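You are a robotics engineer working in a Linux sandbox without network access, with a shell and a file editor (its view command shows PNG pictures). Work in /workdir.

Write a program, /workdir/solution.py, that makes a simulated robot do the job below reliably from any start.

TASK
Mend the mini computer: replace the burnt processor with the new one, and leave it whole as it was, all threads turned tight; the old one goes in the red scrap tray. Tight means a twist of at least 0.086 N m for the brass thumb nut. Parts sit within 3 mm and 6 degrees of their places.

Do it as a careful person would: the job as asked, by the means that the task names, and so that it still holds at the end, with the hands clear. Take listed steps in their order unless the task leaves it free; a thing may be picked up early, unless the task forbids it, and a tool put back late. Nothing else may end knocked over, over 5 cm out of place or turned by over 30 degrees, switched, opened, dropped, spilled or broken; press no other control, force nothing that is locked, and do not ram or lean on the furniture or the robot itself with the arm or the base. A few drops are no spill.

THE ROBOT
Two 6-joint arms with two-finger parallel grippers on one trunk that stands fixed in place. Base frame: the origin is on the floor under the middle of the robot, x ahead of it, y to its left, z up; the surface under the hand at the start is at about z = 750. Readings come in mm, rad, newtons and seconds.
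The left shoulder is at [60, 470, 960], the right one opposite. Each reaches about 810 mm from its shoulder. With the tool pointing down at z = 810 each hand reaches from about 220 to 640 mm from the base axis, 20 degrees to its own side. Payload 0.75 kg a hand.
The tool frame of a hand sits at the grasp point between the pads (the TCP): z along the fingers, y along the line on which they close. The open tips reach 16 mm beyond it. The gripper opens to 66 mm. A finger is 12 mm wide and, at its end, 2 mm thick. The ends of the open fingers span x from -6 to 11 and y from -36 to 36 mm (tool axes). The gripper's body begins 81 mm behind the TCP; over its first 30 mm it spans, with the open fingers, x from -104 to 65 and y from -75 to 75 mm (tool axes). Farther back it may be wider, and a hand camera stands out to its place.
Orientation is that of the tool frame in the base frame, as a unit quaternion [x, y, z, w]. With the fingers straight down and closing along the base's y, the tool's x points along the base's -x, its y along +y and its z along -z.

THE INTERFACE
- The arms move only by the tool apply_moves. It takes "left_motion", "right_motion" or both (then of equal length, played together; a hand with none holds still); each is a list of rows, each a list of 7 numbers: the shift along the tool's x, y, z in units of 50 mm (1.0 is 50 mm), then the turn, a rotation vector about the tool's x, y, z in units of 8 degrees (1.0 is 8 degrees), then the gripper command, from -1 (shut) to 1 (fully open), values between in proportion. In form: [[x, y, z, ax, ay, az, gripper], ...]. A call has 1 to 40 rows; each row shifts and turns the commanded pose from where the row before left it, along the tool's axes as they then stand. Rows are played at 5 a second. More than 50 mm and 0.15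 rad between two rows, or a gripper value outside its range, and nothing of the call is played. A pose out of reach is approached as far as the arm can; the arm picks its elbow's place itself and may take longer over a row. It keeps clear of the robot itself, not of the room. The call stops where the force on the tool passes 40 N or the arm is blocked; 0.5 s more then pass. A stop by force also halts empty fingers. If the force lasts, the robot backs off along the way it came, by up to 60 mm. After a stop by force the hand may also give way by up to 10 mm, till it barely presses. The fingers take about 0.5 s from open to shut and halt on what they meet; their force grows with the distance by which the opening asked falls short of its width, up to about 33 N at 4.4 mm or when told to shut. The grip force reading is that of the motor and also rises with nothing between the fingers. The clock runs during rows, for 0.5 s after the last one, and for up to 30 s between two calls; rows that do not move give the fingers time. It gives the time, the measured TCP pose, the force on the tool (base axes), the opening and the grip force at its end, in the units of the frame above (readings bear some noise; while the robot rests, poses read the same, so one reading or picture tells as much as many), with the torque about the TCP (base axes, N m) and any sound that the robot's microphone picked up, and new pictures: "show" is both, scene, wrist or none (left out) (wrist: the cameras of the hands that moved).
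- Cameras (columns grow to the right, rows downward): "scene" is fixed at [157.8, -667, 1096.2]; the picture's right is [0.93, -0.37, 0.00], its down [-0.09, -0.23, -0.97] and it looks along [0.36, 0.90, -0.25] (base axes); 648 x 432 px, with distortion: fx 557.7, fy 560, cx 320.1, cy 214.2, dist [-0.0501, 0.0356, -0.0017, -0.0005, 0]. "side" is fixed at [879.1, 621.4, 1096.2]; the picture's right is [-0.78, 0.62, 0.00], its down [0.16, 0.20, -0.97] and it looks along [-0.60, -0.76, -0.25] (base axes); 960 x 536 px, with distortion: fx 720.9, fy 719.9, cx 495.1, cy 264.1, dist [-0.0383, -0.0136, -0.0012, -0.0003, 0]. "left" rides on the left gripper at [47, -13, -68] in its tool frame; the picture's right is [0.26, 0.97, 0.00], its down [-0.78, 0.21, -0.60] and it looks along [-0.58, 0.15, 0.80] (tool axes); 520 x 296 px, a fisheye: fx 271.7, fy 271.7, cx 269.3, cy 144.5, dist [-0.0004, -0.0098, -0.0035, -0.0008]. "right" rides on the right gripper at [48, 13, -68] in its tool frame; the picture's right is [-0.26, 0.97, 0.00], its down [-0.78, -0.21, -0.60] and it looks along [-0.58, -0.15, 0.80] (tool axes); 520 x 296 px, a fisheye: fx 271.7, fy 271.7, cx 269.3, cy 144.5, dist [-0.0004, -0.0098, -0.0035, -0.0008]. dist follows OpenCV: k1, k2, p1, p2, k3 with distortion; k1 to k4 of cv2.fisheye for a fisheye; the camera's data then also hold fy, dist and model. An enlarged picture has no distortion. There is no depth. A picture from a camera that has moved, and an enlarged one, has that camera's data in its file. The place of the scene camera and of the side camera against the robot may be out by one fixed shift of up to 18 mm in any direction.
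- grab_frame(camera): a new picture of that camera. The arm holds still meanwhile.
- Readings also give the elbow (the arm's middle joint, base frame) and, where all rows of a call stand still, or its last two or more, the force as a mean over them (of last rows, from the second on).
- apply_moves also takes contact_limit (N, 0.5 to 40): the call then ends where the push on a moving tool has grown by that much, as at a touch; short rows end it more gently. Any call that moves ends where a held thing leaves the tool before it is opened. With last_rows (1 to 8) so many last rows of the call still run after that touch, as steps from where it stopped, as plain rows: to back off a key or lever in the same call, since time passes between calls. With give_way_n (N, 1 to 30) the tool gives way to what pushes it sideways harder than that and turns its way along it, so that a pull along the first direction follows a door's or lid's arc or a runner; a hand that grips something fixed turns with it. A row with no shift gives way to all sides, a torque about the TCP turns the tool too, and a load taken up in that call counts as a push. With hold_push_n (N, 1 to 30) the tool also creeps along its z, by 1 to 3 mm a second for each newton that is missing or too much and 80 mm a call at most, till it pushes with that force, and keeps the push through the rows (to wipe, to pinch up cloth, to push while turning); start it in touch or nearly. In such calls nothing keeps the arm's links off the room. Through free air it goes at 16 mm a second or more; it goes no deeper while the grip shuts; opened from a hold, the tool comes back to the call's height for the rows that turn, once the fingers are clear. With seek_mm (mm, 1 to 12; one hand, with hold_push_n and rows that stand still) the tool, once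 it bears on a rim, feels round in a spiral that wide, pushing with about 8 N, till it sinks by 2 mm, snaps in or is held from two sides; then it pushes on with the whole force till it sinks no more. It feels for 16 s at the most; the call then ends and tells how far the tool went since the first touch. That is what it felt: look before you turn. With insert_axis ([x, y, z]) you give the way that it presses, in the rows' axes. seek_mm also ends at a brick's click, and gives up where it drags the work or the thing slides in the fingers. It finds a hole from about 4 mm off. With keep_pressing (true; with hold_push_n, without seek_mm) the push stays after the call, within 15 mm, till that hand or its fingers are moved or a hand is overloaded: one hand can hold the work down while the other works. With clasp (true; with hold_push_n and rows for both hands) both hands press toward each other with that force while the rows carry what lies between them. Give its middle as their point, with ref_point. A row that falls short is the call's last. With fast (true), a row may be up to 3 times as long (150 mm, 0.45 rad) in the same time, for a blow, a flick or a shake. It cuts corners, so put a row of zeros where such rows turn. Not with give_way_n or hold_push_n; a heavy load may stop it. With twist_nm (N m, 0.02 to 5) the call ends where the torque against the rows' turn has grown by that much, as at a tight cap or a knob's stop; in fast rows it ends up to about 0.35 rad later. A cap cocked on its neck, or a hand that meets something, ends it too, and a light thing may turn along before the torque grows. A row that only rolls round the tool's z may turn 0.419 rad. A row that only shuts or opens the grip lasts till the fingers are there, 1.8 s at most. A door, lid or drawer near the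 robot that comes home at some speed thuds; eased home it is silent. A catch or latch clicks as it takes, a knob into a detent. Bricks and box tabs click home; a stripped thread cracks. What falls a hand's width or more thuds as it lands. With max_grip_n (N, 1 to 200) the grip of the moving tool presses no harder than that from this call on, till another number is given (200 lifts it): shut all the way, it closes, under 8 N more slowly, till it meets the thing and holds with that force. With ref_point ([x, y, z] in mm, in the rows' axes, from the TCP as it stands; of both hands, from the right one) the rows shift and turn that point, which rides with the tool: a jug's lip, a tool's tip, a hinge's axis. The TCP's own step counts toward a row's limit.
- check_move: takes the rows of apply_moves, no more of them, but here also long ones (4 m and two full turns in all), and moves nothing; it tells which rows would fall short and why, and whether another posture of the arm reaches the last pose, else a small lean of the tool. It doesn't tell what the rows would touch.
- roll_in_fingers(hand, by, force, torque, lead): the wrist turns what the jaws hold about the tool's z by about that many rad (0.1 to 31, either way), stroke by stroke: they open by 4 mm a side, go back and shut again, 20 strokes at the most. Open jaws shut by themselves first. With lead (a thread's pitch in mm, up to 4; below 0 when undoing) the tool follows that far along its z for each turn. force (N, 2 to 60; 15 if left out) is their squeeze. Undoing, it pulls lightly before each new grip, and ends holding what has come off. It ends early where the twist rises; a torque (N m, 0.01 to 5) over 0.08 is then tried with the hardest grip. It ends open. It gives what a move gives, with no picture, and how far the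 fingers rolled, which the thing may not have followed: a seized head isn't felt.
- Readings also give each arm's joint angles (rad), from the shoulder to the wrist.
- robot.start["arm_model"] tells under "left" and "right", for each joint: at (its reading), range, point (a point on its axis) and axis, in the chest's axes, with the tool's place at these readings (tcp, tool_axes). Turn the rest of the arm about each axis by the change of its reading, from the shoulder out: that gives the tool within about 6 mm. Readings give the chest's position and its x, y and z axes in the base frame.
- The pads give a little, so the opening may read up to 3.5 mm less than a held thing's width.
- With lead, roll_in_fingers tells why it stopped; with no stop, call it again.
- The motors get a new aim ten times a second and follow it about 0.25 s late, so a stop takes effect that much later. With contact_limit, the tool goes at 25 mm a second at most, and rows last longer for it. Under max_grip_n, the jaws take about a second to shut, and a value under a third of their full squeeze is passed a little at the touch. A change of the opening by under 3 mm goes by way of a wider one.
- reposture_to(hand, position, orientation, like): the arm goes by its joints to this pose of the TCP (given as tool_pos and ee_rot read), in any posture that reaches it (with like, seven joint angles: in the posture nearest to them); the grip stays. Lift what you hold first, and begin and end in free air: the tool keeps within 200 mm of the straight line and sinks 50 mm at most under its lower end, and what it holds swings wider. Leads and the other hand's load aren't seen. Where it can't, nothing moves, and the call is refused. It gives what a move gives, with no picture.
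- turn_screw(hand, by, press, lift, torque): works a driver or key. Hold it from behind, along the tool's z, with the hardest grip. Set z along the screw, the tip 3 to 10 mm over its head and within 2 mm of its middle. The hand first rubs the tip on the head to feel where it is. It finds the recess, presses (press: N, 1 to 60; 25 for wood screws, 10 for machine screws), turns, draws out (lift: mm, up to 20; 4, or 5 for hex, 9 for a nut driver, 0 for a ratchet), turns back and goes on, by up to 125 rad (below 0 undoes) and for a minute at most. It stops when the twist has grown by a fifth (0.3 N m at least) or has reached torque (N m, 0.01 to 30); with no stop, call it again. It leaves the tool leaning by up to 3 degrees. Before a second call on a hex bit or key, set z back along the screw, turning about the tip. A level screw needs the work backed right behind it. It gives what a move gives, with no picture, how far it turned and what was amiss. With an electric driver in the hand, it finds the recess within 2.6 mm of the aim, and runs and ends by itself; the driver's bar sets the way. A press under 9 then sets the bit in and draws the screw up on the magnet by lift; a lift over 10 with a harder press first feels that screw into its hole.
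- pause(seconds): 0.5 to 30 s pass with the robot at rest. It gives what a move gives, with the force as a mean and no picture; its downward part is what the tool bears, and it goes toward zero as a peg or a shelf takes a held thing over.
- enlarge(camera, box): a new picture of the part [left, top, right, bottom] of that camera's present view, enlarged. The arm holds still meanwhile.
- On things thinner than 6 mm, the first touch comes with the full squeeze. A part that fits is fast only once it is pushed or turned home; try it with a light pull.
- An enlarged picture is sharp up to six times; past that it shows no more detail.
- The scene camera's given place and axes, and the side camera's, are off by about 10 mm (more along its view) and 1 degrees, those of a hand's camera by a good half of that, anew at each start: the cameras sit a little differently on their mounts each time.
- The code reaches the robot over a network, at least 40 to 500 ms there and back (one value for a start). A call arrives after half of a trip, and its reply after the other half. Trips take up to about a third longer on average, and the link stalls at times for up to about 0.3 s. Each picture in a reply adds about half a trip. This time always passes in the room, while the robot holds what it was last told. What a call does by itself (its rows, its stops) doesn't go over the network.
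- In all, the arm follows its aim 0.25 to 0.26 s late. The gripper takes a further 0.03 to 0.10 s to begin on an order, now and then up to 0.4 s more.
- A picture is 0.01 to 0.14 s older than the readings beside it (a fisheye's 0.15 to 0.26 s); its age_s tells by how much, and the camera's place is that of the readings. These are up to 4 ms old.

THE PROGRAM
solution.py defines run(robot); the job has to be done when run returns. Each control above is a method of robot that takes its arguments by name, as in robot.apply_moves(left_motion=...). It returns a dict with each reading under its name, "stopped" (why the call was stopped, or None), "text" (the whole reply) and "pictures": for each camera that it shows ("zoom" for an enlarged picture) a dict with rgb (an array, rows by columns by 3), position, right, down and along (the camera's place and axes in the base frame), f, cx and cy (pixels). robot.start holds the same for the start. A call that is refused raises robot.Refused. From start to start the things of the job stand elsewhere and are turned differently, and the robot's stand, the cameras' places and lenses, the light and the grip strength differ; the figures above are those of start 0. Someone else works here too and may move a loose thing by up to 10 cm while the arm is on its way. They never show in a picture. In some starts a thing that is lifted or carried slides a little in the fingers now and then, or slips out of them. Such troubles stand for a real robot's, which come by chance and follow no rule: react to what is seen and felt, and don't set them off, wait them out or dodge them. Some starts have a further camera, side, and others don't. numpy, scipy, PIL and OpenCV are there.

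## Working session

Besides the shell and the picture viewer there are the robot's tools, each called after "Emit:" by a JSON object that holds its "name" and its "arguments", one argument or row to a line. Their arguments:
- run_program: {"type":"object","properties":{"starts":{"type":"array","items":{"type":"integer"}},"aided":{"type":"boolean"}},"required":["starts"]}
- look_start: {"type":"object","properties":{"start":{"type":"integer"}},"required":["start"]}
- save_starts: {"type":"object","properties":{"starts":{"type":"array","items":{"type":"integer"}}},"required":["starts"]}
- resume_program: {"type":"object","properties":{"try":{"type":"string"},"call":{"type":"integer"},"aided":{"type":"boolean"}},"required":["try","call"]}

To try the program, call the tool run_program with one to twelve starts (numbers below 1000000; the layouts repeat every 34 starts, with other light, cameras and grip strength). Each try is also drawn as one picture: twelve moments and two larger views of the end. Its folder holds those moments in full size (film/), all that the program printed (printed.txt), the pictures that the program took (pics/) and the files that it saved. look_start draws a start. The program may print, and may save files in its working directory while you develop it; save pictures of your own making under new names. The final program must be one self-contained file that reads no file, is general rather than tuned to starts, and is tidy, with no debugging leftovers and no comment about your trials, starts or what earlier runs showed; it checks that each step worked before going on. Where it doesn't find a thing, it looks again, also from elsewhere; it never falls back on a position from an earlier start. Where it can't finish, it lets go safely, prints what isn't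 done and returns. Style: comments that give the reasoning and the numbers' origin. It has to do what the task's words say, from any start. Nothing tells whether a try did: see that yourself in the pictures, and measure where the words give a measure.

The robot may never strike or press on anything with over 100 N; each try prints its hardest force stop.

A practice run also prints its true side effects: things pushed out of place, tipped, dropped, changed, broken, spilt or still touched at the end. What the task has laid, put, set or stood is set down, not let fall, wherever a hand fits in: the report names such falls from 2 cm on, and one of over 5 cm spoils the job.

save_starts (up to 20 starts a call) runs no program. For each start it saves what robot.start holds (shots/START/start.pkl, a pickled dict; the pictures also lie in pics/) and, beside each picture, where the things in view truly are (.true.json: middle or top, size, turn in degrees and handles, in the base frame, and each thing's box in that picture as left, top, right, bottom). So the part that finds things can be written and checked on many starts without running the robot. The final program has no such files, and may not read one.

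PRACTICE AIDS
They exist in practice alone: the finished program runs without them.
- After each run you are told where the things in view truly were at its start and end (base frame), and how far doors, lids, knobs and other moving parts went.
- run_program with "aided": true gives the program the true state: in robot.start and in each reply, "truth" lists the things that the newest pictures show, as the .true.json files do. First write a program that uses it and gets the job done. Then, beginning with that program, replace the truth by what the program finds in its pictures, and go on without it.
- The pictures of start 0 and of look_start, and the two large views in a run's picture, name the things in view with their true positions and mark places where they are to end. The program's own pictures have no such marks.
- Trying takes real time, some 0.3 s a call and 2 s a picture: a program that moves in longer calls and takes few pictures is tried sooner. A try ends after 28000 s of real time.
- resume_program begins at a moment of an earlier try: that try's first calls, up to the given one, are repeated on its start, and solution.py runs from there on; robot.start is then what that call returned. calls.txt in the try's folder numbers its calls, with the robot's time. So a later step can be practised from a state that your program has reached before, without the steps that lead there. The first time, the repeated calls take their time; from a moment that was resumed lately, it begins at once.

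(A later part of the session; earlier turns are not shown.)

```bash
cd /workdir; cat src/d_arm.py src/e_things.py
```

```text
# ----------------------------------------------------------------------------
# The arms
# ----------------------------------------------------------------------------

FULL_OPENING = 66.0
MOVING_JOINTS = [0, 1, 3, 4, 5, 6]      # the third of the seven readings belongs to no joint
STRAIGHT_ELBOW = 0.2                    # the elbow's reading with the arm stretched out


class Trouble(Exception):
    """A step didn't work out."""


class Lost(Trouble):
    """A thing has been sought everywhere."""


class TooFar(Trouble):
    """A grip would be free, but the arm doesn't reach it."""

    def __init__(self, message, tool):
        super().__init__(message)
        self.tool = tool


def pointing_down(position, yaw=0.0, pitch=0.0):
    """A tool pose with the fingers down. The camera looks toward the bearing yaw, with pitch more steeply."""
    return pose(position, turn((0, 0, yaw)) @ np.diag([-1.0, 1.0, -1.0]) @ turn((0, pitch, 0)))


def heading(T):
    """The bearing that the camera of a tool at T looks toward."""
    return float(np.arctan2(-T[0, 1], T[1, 1]))


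def between(A, B, share):
    """The pose on the straight way from A to B."""
    return pose(A[:3, 3] + share * (B[:3, 3] - A[:3, 3]), A[:3, :3] @ turn(share * turn_of(inv(A) @ B)))


def raised(T, height):
    return pose((0, 0, height)) @ T


def backed(T, distance):
    """The tool drawn back along its fingers."""
    return T @ pose((0, 0, -distance))


class Chain:
    """The joints of one arm, from robot.start["arm_model"]."""

    def __init__(self, model, chest):
        self.zero = np.array(model["at"])[MOVING_JOINTS]
        self.limits = np.array(model["range"])[MOVING_JOINTS]
        self.points = np.array(model["point"])[MOVING_JOINTS] + chest
        self.axes = unit(np.array(model["axis"])[MOVING_JOINTS])
        self.tool = pose(np.array(model["tcp"]) + chest, turn(turn_of(np.array(model["tool_axes"]).T)))
        self.shoulder = self.points[1]
        self.waist_sense = np.sign(self.axes[0, 2])
        self.roll_sense = np.sign(self.axes[5] @ self.tool[:3, 2])      # 1 if the last joint turns as a screw goes in

    def forward(self, q):
        """The tool's pose, and its rates (shift, turn; base axes) with each joint."""
        M, axes, points = np.eye(4), [], []
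        for axis, point, R in zip(self.axes, self.points, turn(self.axes * (q - self.zero)[:, None])):
            axes.append(M[:3, :3] @ axis)
            points.append(apply(M, point))
            M = M @ pose(point - R @ point, R)
        T = M @ self.tool
        return T, np.vstack([np.cross(axes, T[:3, 3] - np.array(points)).T, np.transpose(axes)])

    def solve(self, T, q):
        """The joint angles near q that give the tool pose T, or None."""
        weight = np.array([1, 1, 1, 200, 200, 200.0])
        q = np.array(q, float)
        for _ in range(60):
            now, J = self.forward(q)
            error = np.r_[T[:3, 3] - now[:3, 3], turn_of(T[:3, :3] @ now[:3, :3].T)] * weight
            if np.linalg.norm(error) < 0.01:
                return q
            J = J * weight[:, None]
            step = np.linalg.solve(J.T @ J + 4 * np.eye(6), J.T @ error)
            q += step * min(1, 0.3 / np.abs(step).max())
            q[2] = max(q[2], STRAIGHT_ELBOW + 0.02)
        return None


class Arm:
    """One arm, moved in true poses: the joints' zero errors and their friction are allowed for here.

    A joint comes to rest short of its aim by sag + band when it went up, by sag - band when it went down.
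    Both are learnt from the readings as the arm moves, and added to the rows.
    """

    def __init__(self, robot, side):
        self.robot, self.side = robot, side
        start = robot.start
        self.chain = Chain(start["arm_model"][side], np.array(start["chest position"]))
        self.offsets = np.zeros(6)
        self.opening = FULL_OPENING
        self.clicks = 0         # how often a catch has been heard to take
        self.take(start)
        self.aim, self.heading = self.q.copy(), np.zeros(6)
        self.lag = np.c_[np.zeros(6), np.array([3, 12, 4, 4, 4, 3]) * 1e-3]
        self.lag_covariance = np.array([np.diag([s, b]) ** 2 for s, b in zip((2, 8, 5, 4, 4, 4), (1, 5, 2, 1, 1, 1))]) * 1e-6
        self.lens = Picture(start["pictures"][side])
        self.eye = inv(self.read_pose) @ self.lens.told_pose        # the camera in the tool frame
        self.cast = np.zeros(2)

    def take(self, reply):
        """Keeps the readings of a reply."""
        side = self.side
        self.reply = reply
        self.read_pose = pose(reply[side + "_tool_pos"], Rotation.from_quat(reply[side + "_ee_rot"]).as_matrix())
        self.q = np.array(reply[side + "_joint angles"])[MOVING_JOINTS]
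        self.gap = reply[side + "_finger_gap"]
        return reply

    @property
    def T(self):
        return self.chain.forward(self.q + self.offsets)[0]

    @property
    def camera(self):
        return self.T @ self.eye

    def bearing(self, point):
        return float(np.arctan2(*(point[:2] - self.chain.shoulder[:2])[::-1]))

    def distance(self, points):
        return np.linalg.norm(np.asarray(points)[..., :2] - self.chain.shoulder[:2], axis=-1)

    def leaning(self, T, lean):
        """T tipped about its origin, its top toward the shoulder."""
        bearing = self.bearing(T[:3, 3])
        return pose(T[:3, 3], turn(lean * np.array([np.sin(bearing), -np.cos(bearing), 0])) @ T[:3, :3])

    def twist(self, T):
        """How far the wrist is rolled from its middle with the tool at T."""
        return wrap(heading(T) - self.bearing(T[:3, 3]))

    def joints_for(self, T, near=None):
        """The readings at which the tool is truly at T, or None where the arm can't get there with room to spare."""
        if near is None:
            waist, roll = self.chain.waist_sense * self.bearing(T[:3, 3]), -self.chain.roll_sense * self.twist(T)
            near = np.array([waist, 0.3, 1.3, 0, 1.3, roll])        # elbow up, hand down
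        q = self.chain.solve(T, near + self.offsets)
        if q is None:
            return None
        q = q - self.offsets
        inside = np.all((q > self.chain.limits[:, 0] + 0.04) & (q < self.chain.limits[:, 1] - 0.04))
        return q if inside and q[2] > STRAIGHT_ELBOW + 0.12 and q[4] > 0.08 else None

    def reaches(self, T, lift, spare=0):
        """Whether the tool gets to T and to lift above it, give or take spare. A straight wrist can't be steered."""
        outward = np.r_[spare * unit(T[:2, 3] - self.chain.shoulder[:2]), 0]
        postures = (self.joints_for(pose(shift) @ T) for shift in (outward + (0, 0, lift), outward, -outward)[:3 if spare else 2])
        return all(q is not None and q[4] > 0.22 and abs(q[3]) < 1.8 for q in postures)

    def line(self, goals, speed):
        """Joint readings, one set a row, along straight lines through the goals; speed in mm a second."""
        poses = [self.T, *goals]
        steps = np.array([gap_between(A, B) for A, B in zip(poses, poses[1:])])
        rows = np.maximum(np.linalg.norm(steps[:, :3], axis=1) / (speed / 5), np.linalg.norm(steps[:, 3:], axis=1) / 0.12)
        ends = np.r_[0, np.cumsum(rows + 1e-6)]
        path = [self.q]
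        for place in np.interp(np.linspace(0, ends[-1], int(ends[-1]) + 2)[1:], ends, np.arange(len(poses))):
            k = min(int(place), len(goals) - 1)
            T = between(poses[k], poses[k + 1], place - k)
            path.append(self.joints_for(T, path[-1]))
            if path[-1] is None:
                raise Trouble(f"the {self.side} arm can't reach {T[:3, 3].round()}")
        return path[1:]

    def follow(self, path, rest=1, touching=False, **options):
        """Plays a path of joint readings. Returns why the arm was stopped, or None."""
        aims, place, heading = [self.aim], self.q.copy(), self.heading.copy()
        moved = np.zeros(6, bool)
        for q in path:
            going = np.abs(q - place) > 0.0007          # half a step of the joints' encoders
            fresh = np.where(going, np.sign(q - place), heading)
            lag = self.lag[:, 0] + self.lag[:, 1] * fresh
            if np.any((fresh != heading)[:3]) and len(path) > 1 and len(aims) == 1:
                aims.append(np.where(fresh != heading, place + lag, aims[-1]))      # take up the slack first
            heading, moved, place = fresh, moved | going, np.where(going, q, place)
            aims.append(np.where(going, q + lag, aims[-1]))
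        before, self.aim, self.heading = self.q, aims[-1], heading
        stopped = self.play([self.chain.forward(aim)[0] for aim in aims], rest, **options)
        if not stopped and not touching:
            self.learn(moved, np.abs(self.q - before))
        return stopped

    def play(self, poses, rest, **options):
        rows = []
        for A, B in zip(poses, poses[1:]):
            step = gap_between(A, B)
            count = int(np.ceil(max(np.linalg.norm(step[:3]) / 48, np.linalg.norm(step[3:]) / 0.145, 1e-6)))
            for k in range(count):
                rows.append(self.row(gap_between(between(A, B, k / count), between(A, B, (k + 1) / count))))
        rows += [self.row()] * rest
        for first in range(0, len(rows), 40):
            stopped = self.run(rows[first:first + 40], **options)
            if stopped:
                return stopped
        return None

    def row(self, step=np.zeros(6)):
        return [float(x) for x in (*step[:3] / 50, *step[3:] / (8 * DEG), 2 * self.opening / FULL_OPENING - 1)]

    def learn(self, moved, travel):
        """A Kalman step for the sag and the band of each joint that moved."""
        for j in range(6):
            P = self.lag_covariance[j]
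            P += np.diag([0.0007 ** 2 + (0.02 * travel[1:3].sum() * (j in (1, 2))) ** 2, (0.003 * travel[j]) ** 2])
            if moved[j]:
                h = np.array([1, self.heading[j]])
                gain = P @ h / (h @ P @ h + 0.002 ** 2)
                self.lag[j] += gain * (self.aim[j] - self.q[j] - h @ self.lag[j])
                P -= np.outer(gain, h @ P)
        self.lag[:, 1] = np.clip(self.lag[:, 1], 0.001, 0.03)

    def lose_aim(self):
        """A stop sets the aim to about where the arm stands; what is left over shows as a new sag."""
        self.aim, self.heading = self.q.copy(), np.zeros(6)
        self.lag_covariance[:, 0, 0] += 0.006 ** 2

    def move(self, *goals, speed=150, **options):
        self.insist(self.follow(self.line(goals, speed), **options))

    def settle(self, goal, beside, above, tries=7, touching=False):
        """Friction leaves the tool a millimetre or two off, differently each time: moves until the readings are near."""
        more = np.zeros(3)
        for _ in range(tries):
            self.move(pose(more) @ goal, speed=50, touching=touching)
            off = self.T[:3, 3] - goal[:3, 3]
            if np.hypot(*off[:2]) < beside and abs(off[2]) < above:
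                return True
            if touching:        # the lags aren't learnt then, so a lasting error is made up for here
                more = np.clip(more - 0.3 * off, -3, 3)
        return False

    def bear_down(self, goal):
        """Lowers the tool past the goal until something holds it up. Returns how far above the goal that is."""
        for depth in (2.5, 5, 8, 11):       # the arm gives 1 to 3 N for each millimetre
            stopped = self.follow(self.line([raised(goal, -depth)], 25), touching=True)
            height = self.T[2, 3] - goal[2, 3]
            if stopped or height > 1.5 - depth and (height < 0.8 or depth > 3):
                break
        return height

    def insist(self, stopped):
        if stopped:
            raise Trouble(f"the {self.side} arm was stopped: {stopped}")

    def run(self, rows, **options):
        reply = self.take(self.robot.apply_moves(**{self.side + "_motion": rows}, **options))
        self.clicks += any("heard" in line and ("snap" in line or "click" in line) for line in reply["text"].splitlines())
        stopped = reply["stopped"] or ("out of reach" if "out of reach" in reply["text"] else None)
        if stopped:
            self.lose_aim()
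        return stopped

    def grip(self, opening):
        self.opening = float(np.clip(opening, 0, FULL_OPENING))
        self.run([self.row()])

    def roll(self, angle, rate=0.41, **options):
        """Turns the last joint alone to this angle (growing as a screw goes in), at most by rate a row."""
        angle -= self.chain.roll_sense * self.aim[5]
        count = int(np.ceil(abs(angle) / rate))
        self.aim[5] += self.chain.roll_sense * angle
        return self.run([self.row(np.r_[0, 0, 0, 0, 0, angle / count]) for _ in range(count)] + [self.row()], **options)

    @property
    def rolled(self):
        return self.chain.roll_sense * self.q[5]


# ----------------------------------------------------------------------------
# The things of the job, and where they are believed to be
# ----------------------------------------------------------------------------

class Thing:
    """A thing lies on its own, or rides on a carrier: the computer or a hand."""

    def __init__(self, name, shape, size, period, alike=None):
        self.name, self.shape, self.size = name, shape, np.array(size, float)
        self.period = period            # its outline is the same when turned by this
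        self.alike = alike              # a turn that only a close look tells apart
        self.carrier = self.local = None
        self.doubt = 0.0                # how far from there it may have been moved
        self.home = None                # where it stood at first

    @property
    def known(self):
        return self.local is not None and (not isinstance(self.carrier, Thing) or self.carrier.known)

    @property
    def T(self):
        return self.local if self.carrier is None else self.carrier.T @ self.local

    @property
    def middle(self):
        return apply(self.T, (0, 0, self.size[2] / 2))

    def put(self, T, carrier=None):
        self.carrier, self.local = carrier, T if carrier is None else inv(carrier.T) @ T
        self.doubt = 0.0

    def box(self):
        """Points on the bottom and the top of the box round it."""
        points = patch(0, 0, *self.size[:2], 15)
        return np.vstack([np.c_[points, np.full(len(points), z)] for z in (0, self.size[2])])


class Part(Thing):
    """A part of the computer. It is gripped across its y.

    seat: its place in the computer.        grip: where the middle of the fingertips goes (x, z).
    catch: the height over the seat at which it first meets its pins or guides.
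    play: how far to the side it may then be.       stops: the height down to which it slides.
    """

    def __init__(self, name, shape, size, period, seat, grip, opening, catch, play, stops=0.0):
        super().__init__(name, shape, size, period)
        self.seat, self.grip, self.opening = flat(*seat), grip, opening
        self.catch, self.play, self.stops = catch, play, stops
        self.fast = False       # whether it has been put in and pressed or turned home
        self.span = size[1]     # its width between the fingers
        self.failed = []        # tool poses from which it couldn't be taken
        # Where its faces can be pinched: x, z and its thickness there.
        self.faces = [(x, size[2] / 2, size[2]) for x in ([0] if self.round else np.array([-0.2, 0.2]) * min(size[0], 100))]

    @property
    def round(self):
        return self.period < 0.5

    @property
    def small(self):
        return self.size[0] < 50

    def fits(self, gap):
        """Whether the fingers' opening tells that they hold it; their pads give by up to 3.5 mm."""
        return max(self.span - 3.6, 0.6) < gap < self.span + 1.2

    def holds(self):
        """All ways to grip it: a frame that the pads close on along its y, the width, depths for the fingertips, a cost."""
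        length, width, height = self.size
        band = (height - self.grip[1]) / 2
        offsets = np.array([0] if self.round else [0, -0.2, 0.2, -0.35, 0.35]) * min(length, 100)
        for yaw in np.arange(0, 6.28, self.period):
            for x in offsets:
                yield flat(0, 0, height - band, yaw) @ pose((x, 0, 0)), width, (band, 0.3 * band), abs(x) / 15
        # Standing on edge, it can be pinched by its faces.
        for yaw, (x, z, thickness), side in itertools.product(np.arange(0, 6.28, 7 if self.round else self.period), self.faces, (-1, 1)):
            frame = flat(0, 0, z, yaw) @ pose((x, max(width / 2 - 9, 0), 0), turn((side * np.pi / 2, 0, 0)))
            yield frame, thickness, (4, 1), 4 + abs(x) / 30

    def other_ways(self, T, count=6):
        """Poses with the same middle as T that are easily taken for it; a nut's axis points in count directions."""
        if self.round:
            turns = [turn((0, 0, 2.4 * k)) @ turn((0, np.arccos(z), 0)) for k, z in enumerate(np.linspace(1, -1, count))]
        else:
            lying = turn((0, 0, np.arctan2(T[1, 0], T[0, 0])))
            turns = [R @ turn(quarter * np.pi / 2) for R in (T[:3, :3], lying) for quarter in np.diag([1, 0, 1])]
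        middle = np.array([0, 0, self.size[2] / 2])
        return [pose(apply(T, middle) - R @ middle, R) for R in turns]


class Bench:
    """A map of where the bare wood of the bench has been seen."""

    PITCH = 4.0

    def __init__(self):
        self.height = 750.0         # as the task gives it; the calibration refines it
        self.x, self.y = np.meshgrid(np.arange(160, 720, self.PITCH), np.arange(-400, 800, self.PITCH), indexing="ij")
        self.wood = np.zeros(self.x.shape, np.float32)
        self.edge = (0.0, 0.0)      # its near edge: x at y = 0, and the slope

    def note(self, view, anew=False):
        """One view of bare wood is proof, unless things may have been moved since (anew)."""
        seen = view.plan(view.picture.tint("wood"), self.x, self.y, self.height)
        seen[np.hypot(self.x - view.camera[0, 3], self.y - view.camera[1, 3]) > 400] = np.nan
        self.wood = np.where(np.isnan(seen), self.wood, seen) if anew else np.fmax(self.wood, seen)

    def under(self, thing, margin):
        local = apply(inv(level(thing.T)), np.stack([self.x, self.y, 0 * self.x], -1))
        return np.all(np.abs(local[..., :2]) < thing.size[:2] / 2 + margin, -1)

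    def find_edge(self):
        """A wooden stool may stand before the bench: all that is nearer than its straight edge is ruled out."""
        wood = ndimage.uniform_filter(self.wood, 5) > 0.5
        columns = wood.any(0)
        x, y = self.x[wood.argmax(0), 0][columns], self.y[0, columns]
        slopes = np.linspace(-0.3, 0.3, 61)
        offsets = x - slopes[:, None] * y
        votes = (np.abs(offsets[:, :, None] - offsets[:, None]) < 5).sum(2)
        slope, column = np.unravel_index(votes.argmax(), votes.shape)
        self.edge = (offsets[slope, column], slopes[slope])

    def from_edge(self, points):
        return points[..., 0] - self.edge[0] - self.edge[1] * points[..., 1]

    def room(self, obstacles):
        """A function that tells how far points are inside the bare bench (below 0: outside). Obstacles: (thing, margin)."""
        free = (ndimage.uniform_filter(self.wood, 3) > 0.5) & (self.from_edge(np.stack([self.x, self.y], -1)) > 0)
        for thing, margin in obstacles:
            free &= ~self.under(thing, margin)
        free = np.pad(free, 1)
        room = (ndimage.distance_transform_edt(free) - ndimage.distance_transform_edt(~free)) * self.PITCH

        def room_at(points):
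            cells = np.round((points[..., :2] - (self.x[0, 0], self.y[0, 0])) / self.PITCH).astype(int) + 1
            return room[tuple(np.moveaxis(np.clip(cells, 0, np.array(room.shape) - 1), -1, 0))]

        return room_at


def stacked(layers):
    return np.vstack([np.c_[points, np.full(len(points), z)] for points, z in layers])


# The undersides of the hand's camera and of the gripper's body, in the tool frame.
BODY = stacked([(patch(50, 0, 40, 70, 18), -55), (patch(-20, 0, 170, 150, 22), -81)])


def hand_points(opening):
    """Points on the hand, with the space between the fingers counted in."""
    return np.vstack([BODY, stacked((patch(TIP_X - 0.085 * back, 0, 10 + 0.56 * back, opening + 4 + 0.9 * back, 25), TIP - back)
                                    for back in (0, 12, 25, 50, 75))])


def finger_points(opening):
    """Points on each finger, close enough together that no post or wall slips between them."""
    return stacked((border(10 + 0.56 * back, 1.9 + 0.34 * back, 3 + back / 10)
                    + (TIP_X - 0.085 * back, side * (opening / 2 + 0.9 + 0.27 * back)), TIP - back)
                   for back in (0, 3, 7, 12, 18, 25, 33, 42, 52, 64) for side in (-1, 1))


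class Scene:
    """The arms and the things, and the ways that lead over them."""

    def __init__(self, robot):
        self.robot, self.bench = robot, Bench()
        self.left, self.right = Arm(robot, "left"), Arm(robot, "right")
        self.computer = Thing("the computer", computer(), (*CASE, PIN_TOP), np.pi, np.pi)
        self.tray = Thing("the scrap tray", tray(), TRAY, np.pi, np.pi / 2)
        self.bracket = Part("the fan bracket", bracket(), (162, 57, 14), np.pi, (0, 0, 57), (5, 6), 66, 6, 1.3)
        self.bracket.faces += [(x, 13, 2) for x in (-62, -40, 40, 62)]      # the bare plate beside the fan
        # A nut is gripped on the wrist's axis, and it rests on its thread until it is turned.
        self.nuts = [Part("a thumb nut", nut(), (17.5, 17.5, 11.6), 10 * DEG, (x, 0, 53), (-TIP_X + 0.5, 4.5), 28, 12.5, 1.0, 4.2)
                     for x in (-STUD_X, STUD_X)]
        # The bar is gripped off its middle, so that the camera sees both of its holes.
        self.bar = Part("the clamp bar", bar(), (108, 11.9, 6), np.pi, (0, 0, 47), (-10, 2), 26, 18.5, 1.1)
        self.sink = Part("the heat sink", sink(), (56, 56.1, 22), np.pi, (0, 0, 25), (0, 9), 66, 7, 1.8)
        self.old, self.new = (Part(f"the {which} processor", chip(which == "burnt"), (37.4, 37.4, 4.4), np.pi / 2, (0, 0, 21), (0, 0), 48, 2.5, 1.0)
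                              for which in ("burnt", "new"))
        self.rest = Part("the chip rest", rest(), (60, 60, REST_HEIGHT + 4.4), np.pi / 2, (0, 0, 0), (0, 0), 66, 0, 0)
        for part in (self.bracket, *self.nuts, self.bar, self.sink, self.old):
            part.carrier, part.local = self.computer, part.seat
        self.new.carrier, self.new.local = self.rest, flat(0, 0, REST_HEIGHT)
        self.things = [self.computer, self.bracket, *self.nuts, self.bar, self.sink, self.old, self.new, self.rest, self.tray]

    def load(self, arm):
        return next((thing for thing in self.things if thing.carrier is arm), None)

    def standing(self, *but):
        return [thing for thing in self.things if thing.known and thing.carrier is None and thing not in but]

    def others(self, *but):
        """All known things but these and what rides on them."""
        return [thing for thing in self.things if thing.known and not any(one and one in (thing, thing.carrier) for one in but)]

    def headroom(self, arm, T, floor, margin=15, gap=12, but=()):
        """How far the tool must rise from T for the hand and its load to pass gap above all within margin of them."""
        load = self.load(arm)
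        points = hand_points(load.opening if load else arm.opening)
        if load:
            points = np.vstack([points, apply(load.local, load.box())])
        points = apply(T, points)
        rise = self.bench.height + floor - points[:, 2].min()
        for thing in self.others(load, *but):
            frame = inv(level(thing.T))
            local, own = apply(frame, points), apply(frame @ thing.T, thing.box())
            sizes = [np.r_[2 * np.abs(own[:, :2]).max(0), own[:, 2].max()]]
            # The computer is high only along its middle.
            for size in ((*CASE, 32), (162, 57, PIN_TOP)) if thing is self.computer else sizes:
                over = np.all(np.abs(local[:, :2]) < np.array(size[:2]) / 2 + margin + thing.doubt, 1)
                if over.any():
                    rise = max(rise, size[2] + gap - local[over, 2].min())
        return rise

    def clearance(self, points, but):
        """For each set of points: how near it comes to the bench or to any thing but one."""
        distances = [thing.shape.distance(apply(inv(thing.T), points)) for thing in self.others(but)]
        return np.min([points[..., 2] - self.bench.height, *distances], 0).min(-1)

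    def body_is_free(self, T, room):
        """Whether the hand's body stays off the bench, and comes low only where that is bare. room: see Bench.room."""
        points = apply(T, BODY)
        heights = points[:, 2] - self.bench.height
        return heights.min() > 5 and np.all(room(points[heights < 35]) > -10)

    def travel(self, arm, goal, speed=190):
        """Up, over and down to the goal, swinging round the shoulder. A load is carried low, so that it can't fall far."""
        end = arm.joints_for(goal)
        if end is None:
            raise Trouble(f"the {arm.side} arm can't reach {goal[:3, 3].round()}")
        start, distance = arm.T, np.linalg.norm(goal[:2, 3] - arm.T[:2, 3])
        count = int(max(distance / 15, np.abs(end - arm.q).max() / 0.1)) + 2
        poses = [arm.chain.forward(q + arm.offsets)[0] for q in np.linspace(arm.q, end, count)]
        for T, share in zip(poses, np.linspace(0, 1, count)):
            T[2, 3] = min(start[2, 3] + share * (goal[2, 3] - start[2, 3]), T[2, 3])
            floor = 22 if self.load(arm) else min(40 + 0.7 * distance * min(share, 1 - share), PIN_TOP + 15)
            T[2, 3] += max(0, self.headroom(arm, T, floor))
        heights = np.array([T[2, 3] for T in poses])
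        apart = np.abs(np.arange(count) - np.arange(count)[:, None]) * max(distance / count, 5)
        for T, height in zip(poses, (heights - 0.7 * apart).max(1)):
            T[2, 3] = height
            inward = 8 * unit(arm.chain.shoulder[:2] - T[:2, 3])
            while arm.distance(T[:3, 3]) > 450 and arm.joints_for(raised(T, 3)) is None:
                T[:2, 3] += inward      # higher up the arm doesn't reach as far
        arm.move(*poses, goal, speed=speed)

    def withdraw(self, arm):
        """Up and to its own side, out of the other arm's way."""
        self.travel(arm, pointing_down((340, 0.9 * arm.chain.shoulder[1], self.bench.height + 270)), 260)
```

```bash
cd /workdir; cat src/f_looking.py
```

```text
# ----------------------------------------------------------------------------
# Looking with a hand's camera
# ----------------------------------------------------------------------------

SURE = 0.56     # share of a shape's edges found: a right fit finds 0.7 or more, a wrong one under 0.45


class Looking(Scene):
    def view(self, arm, point=None, half=148):
        """An enlarged picture round a point, or of all that shows between the fingers."""
        middle = np.array([arm.lens.width, arm.lens.height]) / 2
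        pixel = middle if point is None else arm.lens.project(apply(inv(arm.camera), point))
        pixel = np.clip(pixel, half, 2 * middle - half)
        box = [int(x) for x in (*(pixel - half), *(pixel + half))]
        picture = Picture(self.robot.enlarge(camera=arm.side, box=box)["pictures"]["zoom"], arm.cast)
        return View(picture, arm.camera, [(fingers(arm.gap), arm.T, 1.0)])

    def overview(self, arm):
        picture = Picture(self.robot.grab_frame(camera=arm.side)["pictures"][arm.side], arm.cast)
        return View(picture, arm.camera, [(fingers(arm.gap), arm.T, 1.0)])

    def behind(self, view, *but):
        """The view, with all known things but these as hiding what lies behind them."""
        hiders = [(thing.shape, thing.T, 0.5) for thing in self.others(*but) if not thing.doubt]
        return View(view.picture, view.camera, view.hiders + hiders)

    def whole(self, thing, but=()):
        """A thing's shape together with what rides on it."""
        shape = copy.deepcopy(thing.shape)
        for part in self.things:
            if part.carrier is thing and not part.doubt:
                shape.add(part.shape, part.local, () if part in but else ("plate", "fan", "block", "substrate", "lid"))
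        return shape

    def fit(self, view, thing, T, shift, angle, but=()):
        """Fits a thing to a view near T; shift (mm) and angle (degrees) tell how near."""
        fit = locate([self.behind(view, thing)], self.whole(thing, but), T, spread(shift, angle))
        fit.good = fit.score > SURE and fit.count >= 40
        return fit

    def spot(self, view, thing, but=()):
        """Fits a thing near its last pose, and keeps the result if it is good. What it rests on tells how it can lie."""
        if isinstance(thing.carrier, Arm) and abs(thing.local[1, 2]) < 0.7:
            # Flat pads leave a thing free only to slide and to swing between them.
            up = unit(thing.local[:3, 2] * (1, 0, 1))
            across = np.array([0, np.copysign(1, thing.local[1, 1]), 0])
            held, tip = pose(thing.local[:3, 3] * (1, 0, 1), np.c_[np.cross(across, up), across, up]), pose((0, 0, TIP - 3))
            guesses = [(thing.carrier.T @ held, (2.5, 0.4, 2.5), (0.7, 5, 0.5))]
            guesses += [(thing.carrier.T @ nudge(tip, (0, 0, 0, 0, swing * DEG, 0)) @ inv(tip) @ held, (6, 1, 6), (3, 12, 2))
                        for swing in (0, 25, -25, 50, -50)]
        elif tilt_of(thing.T) > 6 * DEG:
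            guesses = [(thing.T, 1.5, 2), (thing.T, 4, 9)]
        elif thing.carrier is self.computer:
            guesses = [(self.computer.T @ level(thing.local), (1, 1, 1.2), (1, 1, 1.5)), (thing.T, 3.5, 6)]
        else:
            guesses = [(level(thing.T), (3, 3, 1.5), (0.6, 0.6, 2)), (thing.T, (7, 7, 4), (3, 3, 6))]
        for guess in guesses:
            fit = self.fit(view, thing, *guess, but)
            if fit.good:
                thing.put(fit.T, thing.carrier)
                return True
        return False

    def see(self, arm, *things):
        """Looks at things close to the hand, and tells whether all of them were where they were expected."""
        view = self.view(arm)
        if things[0].carrier is self.computer:
            things = (self.computer, *things)
        return all([self.spot(view, thing, things) for thing in things])

    def marked_corner(self, view, part):
        """Which corner of a processor (0 to 3) bears the yellow triangle, or None if that doesn't show clearly."""
        yellow = []
        for quarter in range(4):
            points = apply(part.T @ flat(0, 0, 4.4, quarter * np.pi / 2), np.c_[MARK, np.zeros(len(MARK))])
            pixels = view.picture.project(apply(inv(view.camera), points))
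            yellow.append(-np.median(view.picture.sample(pixels[None], view.picture.shades()[1] - view.picture.shades()[2] / 2)))
        second, first = np.sort(yellow)[-2:]
        return int(np.argmax(yellow)) if first - second > 0.15 else None

    def viewpoint(self, arm, point, distance, swing=0.0, pitch=0.0):
        """A tool pose whose camera has the point that far away, just above the fingertips in its picture."""
        way = distance * unit(np.array([10, 0, TIP]) - arm.eye[:3, 3])
        for lean in np.arange(0, 70, 5) * DEG:      # the farther the point, the more the hand leans out
            T = arm.leaning(pointing_down(point, arm.bearing(point) + swing, pitch), lean) @ pose(-arm.eye[:3, 3] - way)
            T = raised(T, max(0, self.headroom(arm, T, 45, margin=15 + (FULL_OPENING - arm.opening) / 2, gap=20)))
            if arm.distance(T[:3, 3]) > 240 and arm.reaches(T, 15):
                return T
        raise Trouble(f"the {arm.side} hand can't get a view of {np.round(point)}")

    def gaze(self, arm, *aim):
        """Takes the camera to a viewpoint. Empty fingers open wide there, to free its view."""
        self.travel(arm, self.viewpoint(arm, *aim), 260)
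        if self.load(arm) is None and arm.opening < FULL_OPENING:
            arm.grip(FULL_OPENING)

    def learn_eye(self, arm):
        """The camera sits differently on its mount each time: the fingers, whose shape is known, tell how."""
        for opening in (50, 40, 58):
            arm.grip(opening)
            x = int(arm.lens.project(apply(inv(arm.eye), (TIP_X, 0, TIP)))[0])
            zoom = self.robot.enlarge(camera=arm.side, box=[x - 150, 10, x + 150, arm.lens.height])
            view = View(Picture(zoom["pictures"]["zoom"]), arm.eye)
            fit = locate([view], fingers(opening), np.eye(4), spread((6, 6, 11), 0.6, arm.eye))
            if fit.score > SURE:
                arm.eye = inv(fit.T) @ arm.eye
                break
            arm.move(pose((0, 0.1 * arm.chain.shoulder[1], 0)) @ arm.T)     # against another background
        else:
            raise Trouble(f"the {arm.side} camera doesn't show the fingers")
        # The fingers are a colourless grey, so their shade in the first picture is the camera's colour cast.
        pixels = patch(arm.lens.width / 2, arm.lens.height / 2, arm.lens.width - 9, arm.lens.height - 9, 6)
        grey = fingers(FULL_OPENING).hides(arm.eye[:3, 3], apply(arm.eye, 200 * arm.lens.rays(pixels)), -2)
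        arm.cast = np.array([np.median(arm.lens.sample(pixels[None, grey], shade)) for shade in arm.lens.shades()[:2]])
        arm.opening = FULL_OPENING

    def calibrate(self, arm, doubt, anchored=False):
        """Finds the joints' zero errors (doubt: their size in degrees) from five views of the level computer.

        With anchored, the computer keeps the place that the other arm has found, so both arms agree on it.
        """
        def on_bench():
            return flat(*self.computer.T[:2, 3], self.bench.height, yaw_of(self.computer.T))

        start, first, sights = arm.offsets, on_bench(), []
        hold = np.array([3, 3, 1, DEG] if anchored else [100, 100, 2, 1])

        def errors(x):
            misses = [gap_between(arm.chain.forward(q + x[:6])[0], nudge(first, np.r_[x[6:9], 0, 0, x[9]]) @ inv(seen))
                      / np.repeat([1, 0.25 * DEG], 3) for q, seen in sights]       # what one view is good for
            return np.concatenate([(x[:6] - start) / (doubt * DEG), x[6:] / hold, *misses])

        for distance, swing, pitch in ((290, 0, 0), (230, 50, 10), (230, -55, -12), (180, 0, -15), (170, -10, 12), (210, 25, 0), (210, -25, 0)):
            self.gaze(arm, self.computer.middle, distance, swing * DEG, pitch * DEG)
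            off = doubt / 1.3 if not sights else 1 if len(sights) == 1 else 0.6
            fit = self.fit(self.view(arm, self.computer.middle), self.computer, self.computer.T, off * np.array([7, 7, 4]), off * np.array([1.3, 1.3, 2]))
            if not fit.good:
                self.find(arm, self.computer)
                first, sights = on_bench(), []
                continue
            sights.append((arm.q, inv(arm.T) @ fit.T))
            x = least_squares(errors, np.r_[arm.offsets, np.zeros(4)], x_scale="jac").x
            arm.offsets = x[:6]
            self.computer.put(nudge(first, np.r_[x[6:9], 0, 0, x[9]]))
            if len(sights) == 5:
                break
        if len(sights) < 4 or errors(x)[10:].std() > 1.2:
            raise Trouble(f"the {arm.side} hand's views of the computer don't agree")
        self.bench.height = self.computer.T[2, 3]

    def hunt(self, arm, view, thing, centre, reach, doubt=1.0, least=0.45):
        """Seeks a thing in a view by its colours, and makes sure of it by its edges."""
        base = self.bench.height + (REST_HEIGHT / 2 if thing is self.new else 0)
        spots = self.whole(thing).top_spots()
        if thing is not self.new:
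            around = border(*thing.size[:2] + 22, 10)
            spots.append(("wood", np.c_[around, np.zeros(len(around))]))
        for T, _ in search(self.behind(view, thing), spots, base, centre, reach, thing.size[0], thing.period, least):
            if thing.known:
                T = T @ flat(0, 0, 0, thing.period * round(wrap(yaw_of(thing.T) - yaw_of(T)) / thing.period))
            middle = apply(T, (0, 0, thing.size[2] / 2))
            half = np.clip(0.9 * arm.lens.f[0] * thing.size[0] / np.linalg.norm(middle - view.camera[:3, 3]), 40, 148)
            close = self.view(arm, middle, half)
            turns = (0, thing.alike) if thing.alike else (0,)
            fits = [self.fit(close, thing, T @ flat(0, 0, 0, yaw), doubt * np.array([4, 4, 5]), (doubt, doubt, 5)) for yaw in turns]
            fit = max(fits, key=lambda fit: fit.score)
            if fit.good and fit.score > 0.65:
                thing.put(fit.T)
                return True
        return False

    def find(self, arm, thing, doubt=1.0):
        """Looks for a thing on the bench: round its last place, then all over the arm's side."""
        small = thing.size[1] < 58
        places = [(x, np.sign(arm.chain.shoulder[1]) * y) for y in (70, 250, -60, 430) for x in (420, 330, 510)]
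        if thing.known:
            places = [thing.T[:2, 3] + step for step in [(0, 0), *polygon(0, 0, 95, 6)]] + places
        for place in places:
            try:
                self.gaze(arm, np.r_[place, self.bench.height], 260 if small else 370, 0, 10 * DEG)
            except Trouble:
                continue
            if self.hunt(arm, self.view(arm) if small else self.overview(arm), thing, place, 170 if small else 280, doubt):
                return
        raise Trouble(f"{thing.name} is nowhere to be seen")

    def survey(self, arm):
        """Finds the chip rest and the tray, and maps the bare bench."""
        x, y = self.computer.T[:2, 3]
        views = []
        for place in ((x - 90, y - 90), (x - 90, y + 170), (x + 40, y + 120), (460, 450), (330, 480)):
            self.gaze(arm, np.r_[place, self.bench.height], 380, 0, 20 * DEG)
            views.append(self.overview(arm))
            for thing in (self.rest, self.tray):
                if not thing.known:
                    self.hunt(arm, views[-1], thing, place, 260, least=0.78)
        if not self.rest.known:
            self.find(arm, self.rest)
        for view in views:
            self.bench.note(view)
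        for thing in self.standing():
            self.bench.wood[self.bench.under(thing, 14)] = 1        # with the strip that it hides or shades
        self.bench.find_edge()

    def steady_views(self, arm, point, distance, angles):
        """Views of a point by (swing, pitch). Where one shows the computer, that tells its pose better than the joints do."""
        views = []
        for swing, pitch in angles:
            with contextlib.suppress(Trouble):
                self.gaze(arm, point, distance, swing * DEG, pitch * DEG)
                view = self.view(arm)
                fit = self.fit(view, self.computer, self.computer.T, (3, 3, 1.5), (0.6, 0.6, 2))
                shift = self.computer.T @ inv(fit.T) if fit.good and fit.count > 250 else np.eye(4)
                views.append(View(view.picture, shift @ view.camera, [(shape, shift @ T, swell) for shape, T, swell in view.hiders]))
        return views

    def over_case(self, points):
        return np.all(np.abs(apply(inv(self.computer.T), points)[..., :2]) < CASE / 2 + 5, -1)

    def strewn(self, part, place, count=30000):
        """Random turns and middles for a part that has fallen near the place, onto the bench or onto the computer."""
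        random = np.random.default_rng(0)
        middles = np.c_[place[:2] + random.uniform(-120, 120, (count, 2)), np.full(count, self.bench.height)]
        most = (np.pi, np.arcsin(min(1, 65 / part.size[0])), np.pi if part.small else np.pi / 2)
        angles = random.uniform(-1, 1, (count, 3)) * most
        angles[:, 1:] *= random.choice([0, 0.5, 1], (count, 1))
        R = Rotation.from_euler("ZYX", angles).as_matrix()
        middles[:, 2] += self.over_case(middles) * random.uniform(14, 65, count) + np.abs(R[:, 2]) @ part.size / 2
        return R, middles

    def candidates(self, views, part, place):
        """Fits of a fallen part near the place, the best first. Its pins or guides may have caught it, too."""
        twins = [(thing.shape, thing.T, 1.5) for thing in self.others(part) if np.all(thing.size == part.size)]
        clues = [Clues(View(view.picture, view.camera, view.hiders + twins), part.shape, part.size) for view in views]
        starts = breed(clues, *self.strewn(part, place), lambda middles: self.clearance(middles[:, None], part) > 0)
        starts += [T for start in starts[:1] + starts[4:6] for T in part.other_ways(start)]
        starts.append(self.computer.T @ raised(part.seat, part.stops))
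        views = [self.behind(view, part).without_known_edges() for view in views]
        fits = [refine(views, part.shape, T, T, spread(3, 8), 2.5) for T in starts]
        return [fit for fit in ranked(fits, clues) if fit.score > 0.42]

    def open_angles(self, arm, part, distance):
        """Three (swing, pitch), well apart and rather slantwise, from which other things hide little of the part."""
        points, choices, picked = apply(part.T, thinned(part.shape.points, 40)), [], []
        for swing, pitch in itertools.product(range(-160, 161, 40), (-8, 20)):
            with contextlib.suppress(Trouble):
                eye = apply(self.viewpoint(arm, part.middle, distance, swing * DEG, pitch * DEG), arm.eye[:3, 3])
                hidden = [thing.shape.hides(apply(inv(thing.T), eye), apply(inv(thing.T), points)) for thing in self.others(part)]
                choices.append((np.any(hidden, 0).mean() + abs(swing) / 2000 + pitch / 400, unit(eye - part.middle), (swing, pitch)))
        while len(picked) < min(3, len(choices)):
            picked.append(min(choices, key=lambda one: one[0] + sum(10 * max(one[1] @ two[1] - 0.75, 0) ** 2 for two in picked)))
        return sorted((angles for *_, angles in picked), reverse=True)

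    def examine(self, arm, part):
        """Looks at what may be the part from three sides, and tries all the ways that it can lie there."""
        distance = 150 + part.size[0] / 2
        views = self.steady_views(arm, part.middle, distance, self.open_angles(arm, part, distance))
        if len(views) < 2:
            return False
        clues = [Clues(view, part.shape, part.size) for view in views]
        views = [self.behind(view, part).without_known_edges() for view in views]
        if part.round:
            fits = [refine(views, part.shape, T, T, spread(3, 12), 2.5) for T in [part.T, *part.other_ways(part.T, 40)]]
        else:
            fits = [locate(views, part.shape, T, spread(4, 6), budget=8000) for T in part.other_ways(part.T)]
            fits += [locate(views[::-1], part.shape, fit.T, spread(4, 8)) for fit in ranked(fits, clues)[:2]]
        fits = ranked(fits, clues)
        if not fits or fits[0].count < 120:
            return False
        # The views' poses may disagree by a millimetre or two. Fitted alone each finds more, also of a wrong thing.
        T = fits[0].T
        alone = np.concatenate([refine([view], part.shape, T, T, spread(1, 0.5), 1.5).found for view in views])
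        if fits[0].score < SURE and not (len(alone) and alone.mean() > SURE + 0.1):
            return False
        part.put(T)
        return True

    def seek(self, arm, part):
        """Finds a part that may lie anyhow: round where it was last, then farther and farther from there."""
        last = part.T
        steps = [(0, 0), (0, 0), *polygon(0, 0, 160, 6), *polygon(0, 0, 300, 10)]
        tried = []
        for count, step in enumerate(steps):
            place = np.r_[last[:2, 3] + step, self.bench.height + 20]
            if self.bench.from_edge(place) < 0:
                continue
            part.put(last)
            part.doubt = 60
            angles = ((-160, -10), (-105, -10), (0, 22), (105, -10), (160, -10)) if count == 1 else ((-70, -8), (0, 10), (70, -8))
            views = self.steady_views(arm, place, 250, angles)
            fits = self.candidates(views, part, place) if len(views) > 1 else []
            for fit in fits:
                if sum(k == count for k, _ in tried) == 2:
                    break
                if any(np.linalg.norm(fit.T[:3, 3] - T[:3, 3]) < (20 if k == count else 5 * (count > 1)) for k, T in tried):
                    continue
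                tried.append((count, fit.T))
                part.put(fit.T)
                part.doubt = 25
                if self.examine(arm, part):
                    return self.adopt(part, last)
        part.put(last)
        part.doubt = 60
        raise Lost(f"{part.name} is nowhere to be seen")

    def refind(self, arm, thing):
        """Looks at where a thing should be, and seeks it if it isn't there."""
        for swing in () if thing.doubt else (0, 0.6):
            self.gaze(arm, thing.middle, 150 + thing.size[0] / 2, swing)
            view = self.view(arm)
            if thing.carrier is self.computer:
                self.spot(view, self.computer, [thing])
            if self.spot(view, thing):
                return
        if thing not in (self.computer, self.rest, self.tray):
            return self.seek(arm, thing)
        thing.doubt = 110       # someone may have moved it by 10 cm
        self.find(arm, thing)

    def adopt(self, part, last):
        """Of the poses that look the same, a found part gets the one nearest to its last. The bar is alike on both faces."""
        T = part.T
        if part is self.bar and T[2, 2] < 0:
            T = T @ pose((0, 0, 5.8), turn((np.pi, 0, 0)))
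        T = max((T @ flat(0, 0, 0, yaw) for yaw in np.arange(0, 6.28, part.period)), key=lambda T: T[:3, 0] @ last[:3, 0])
        part.put(T, self.computer if self.over_case(part.middle) else None)
```

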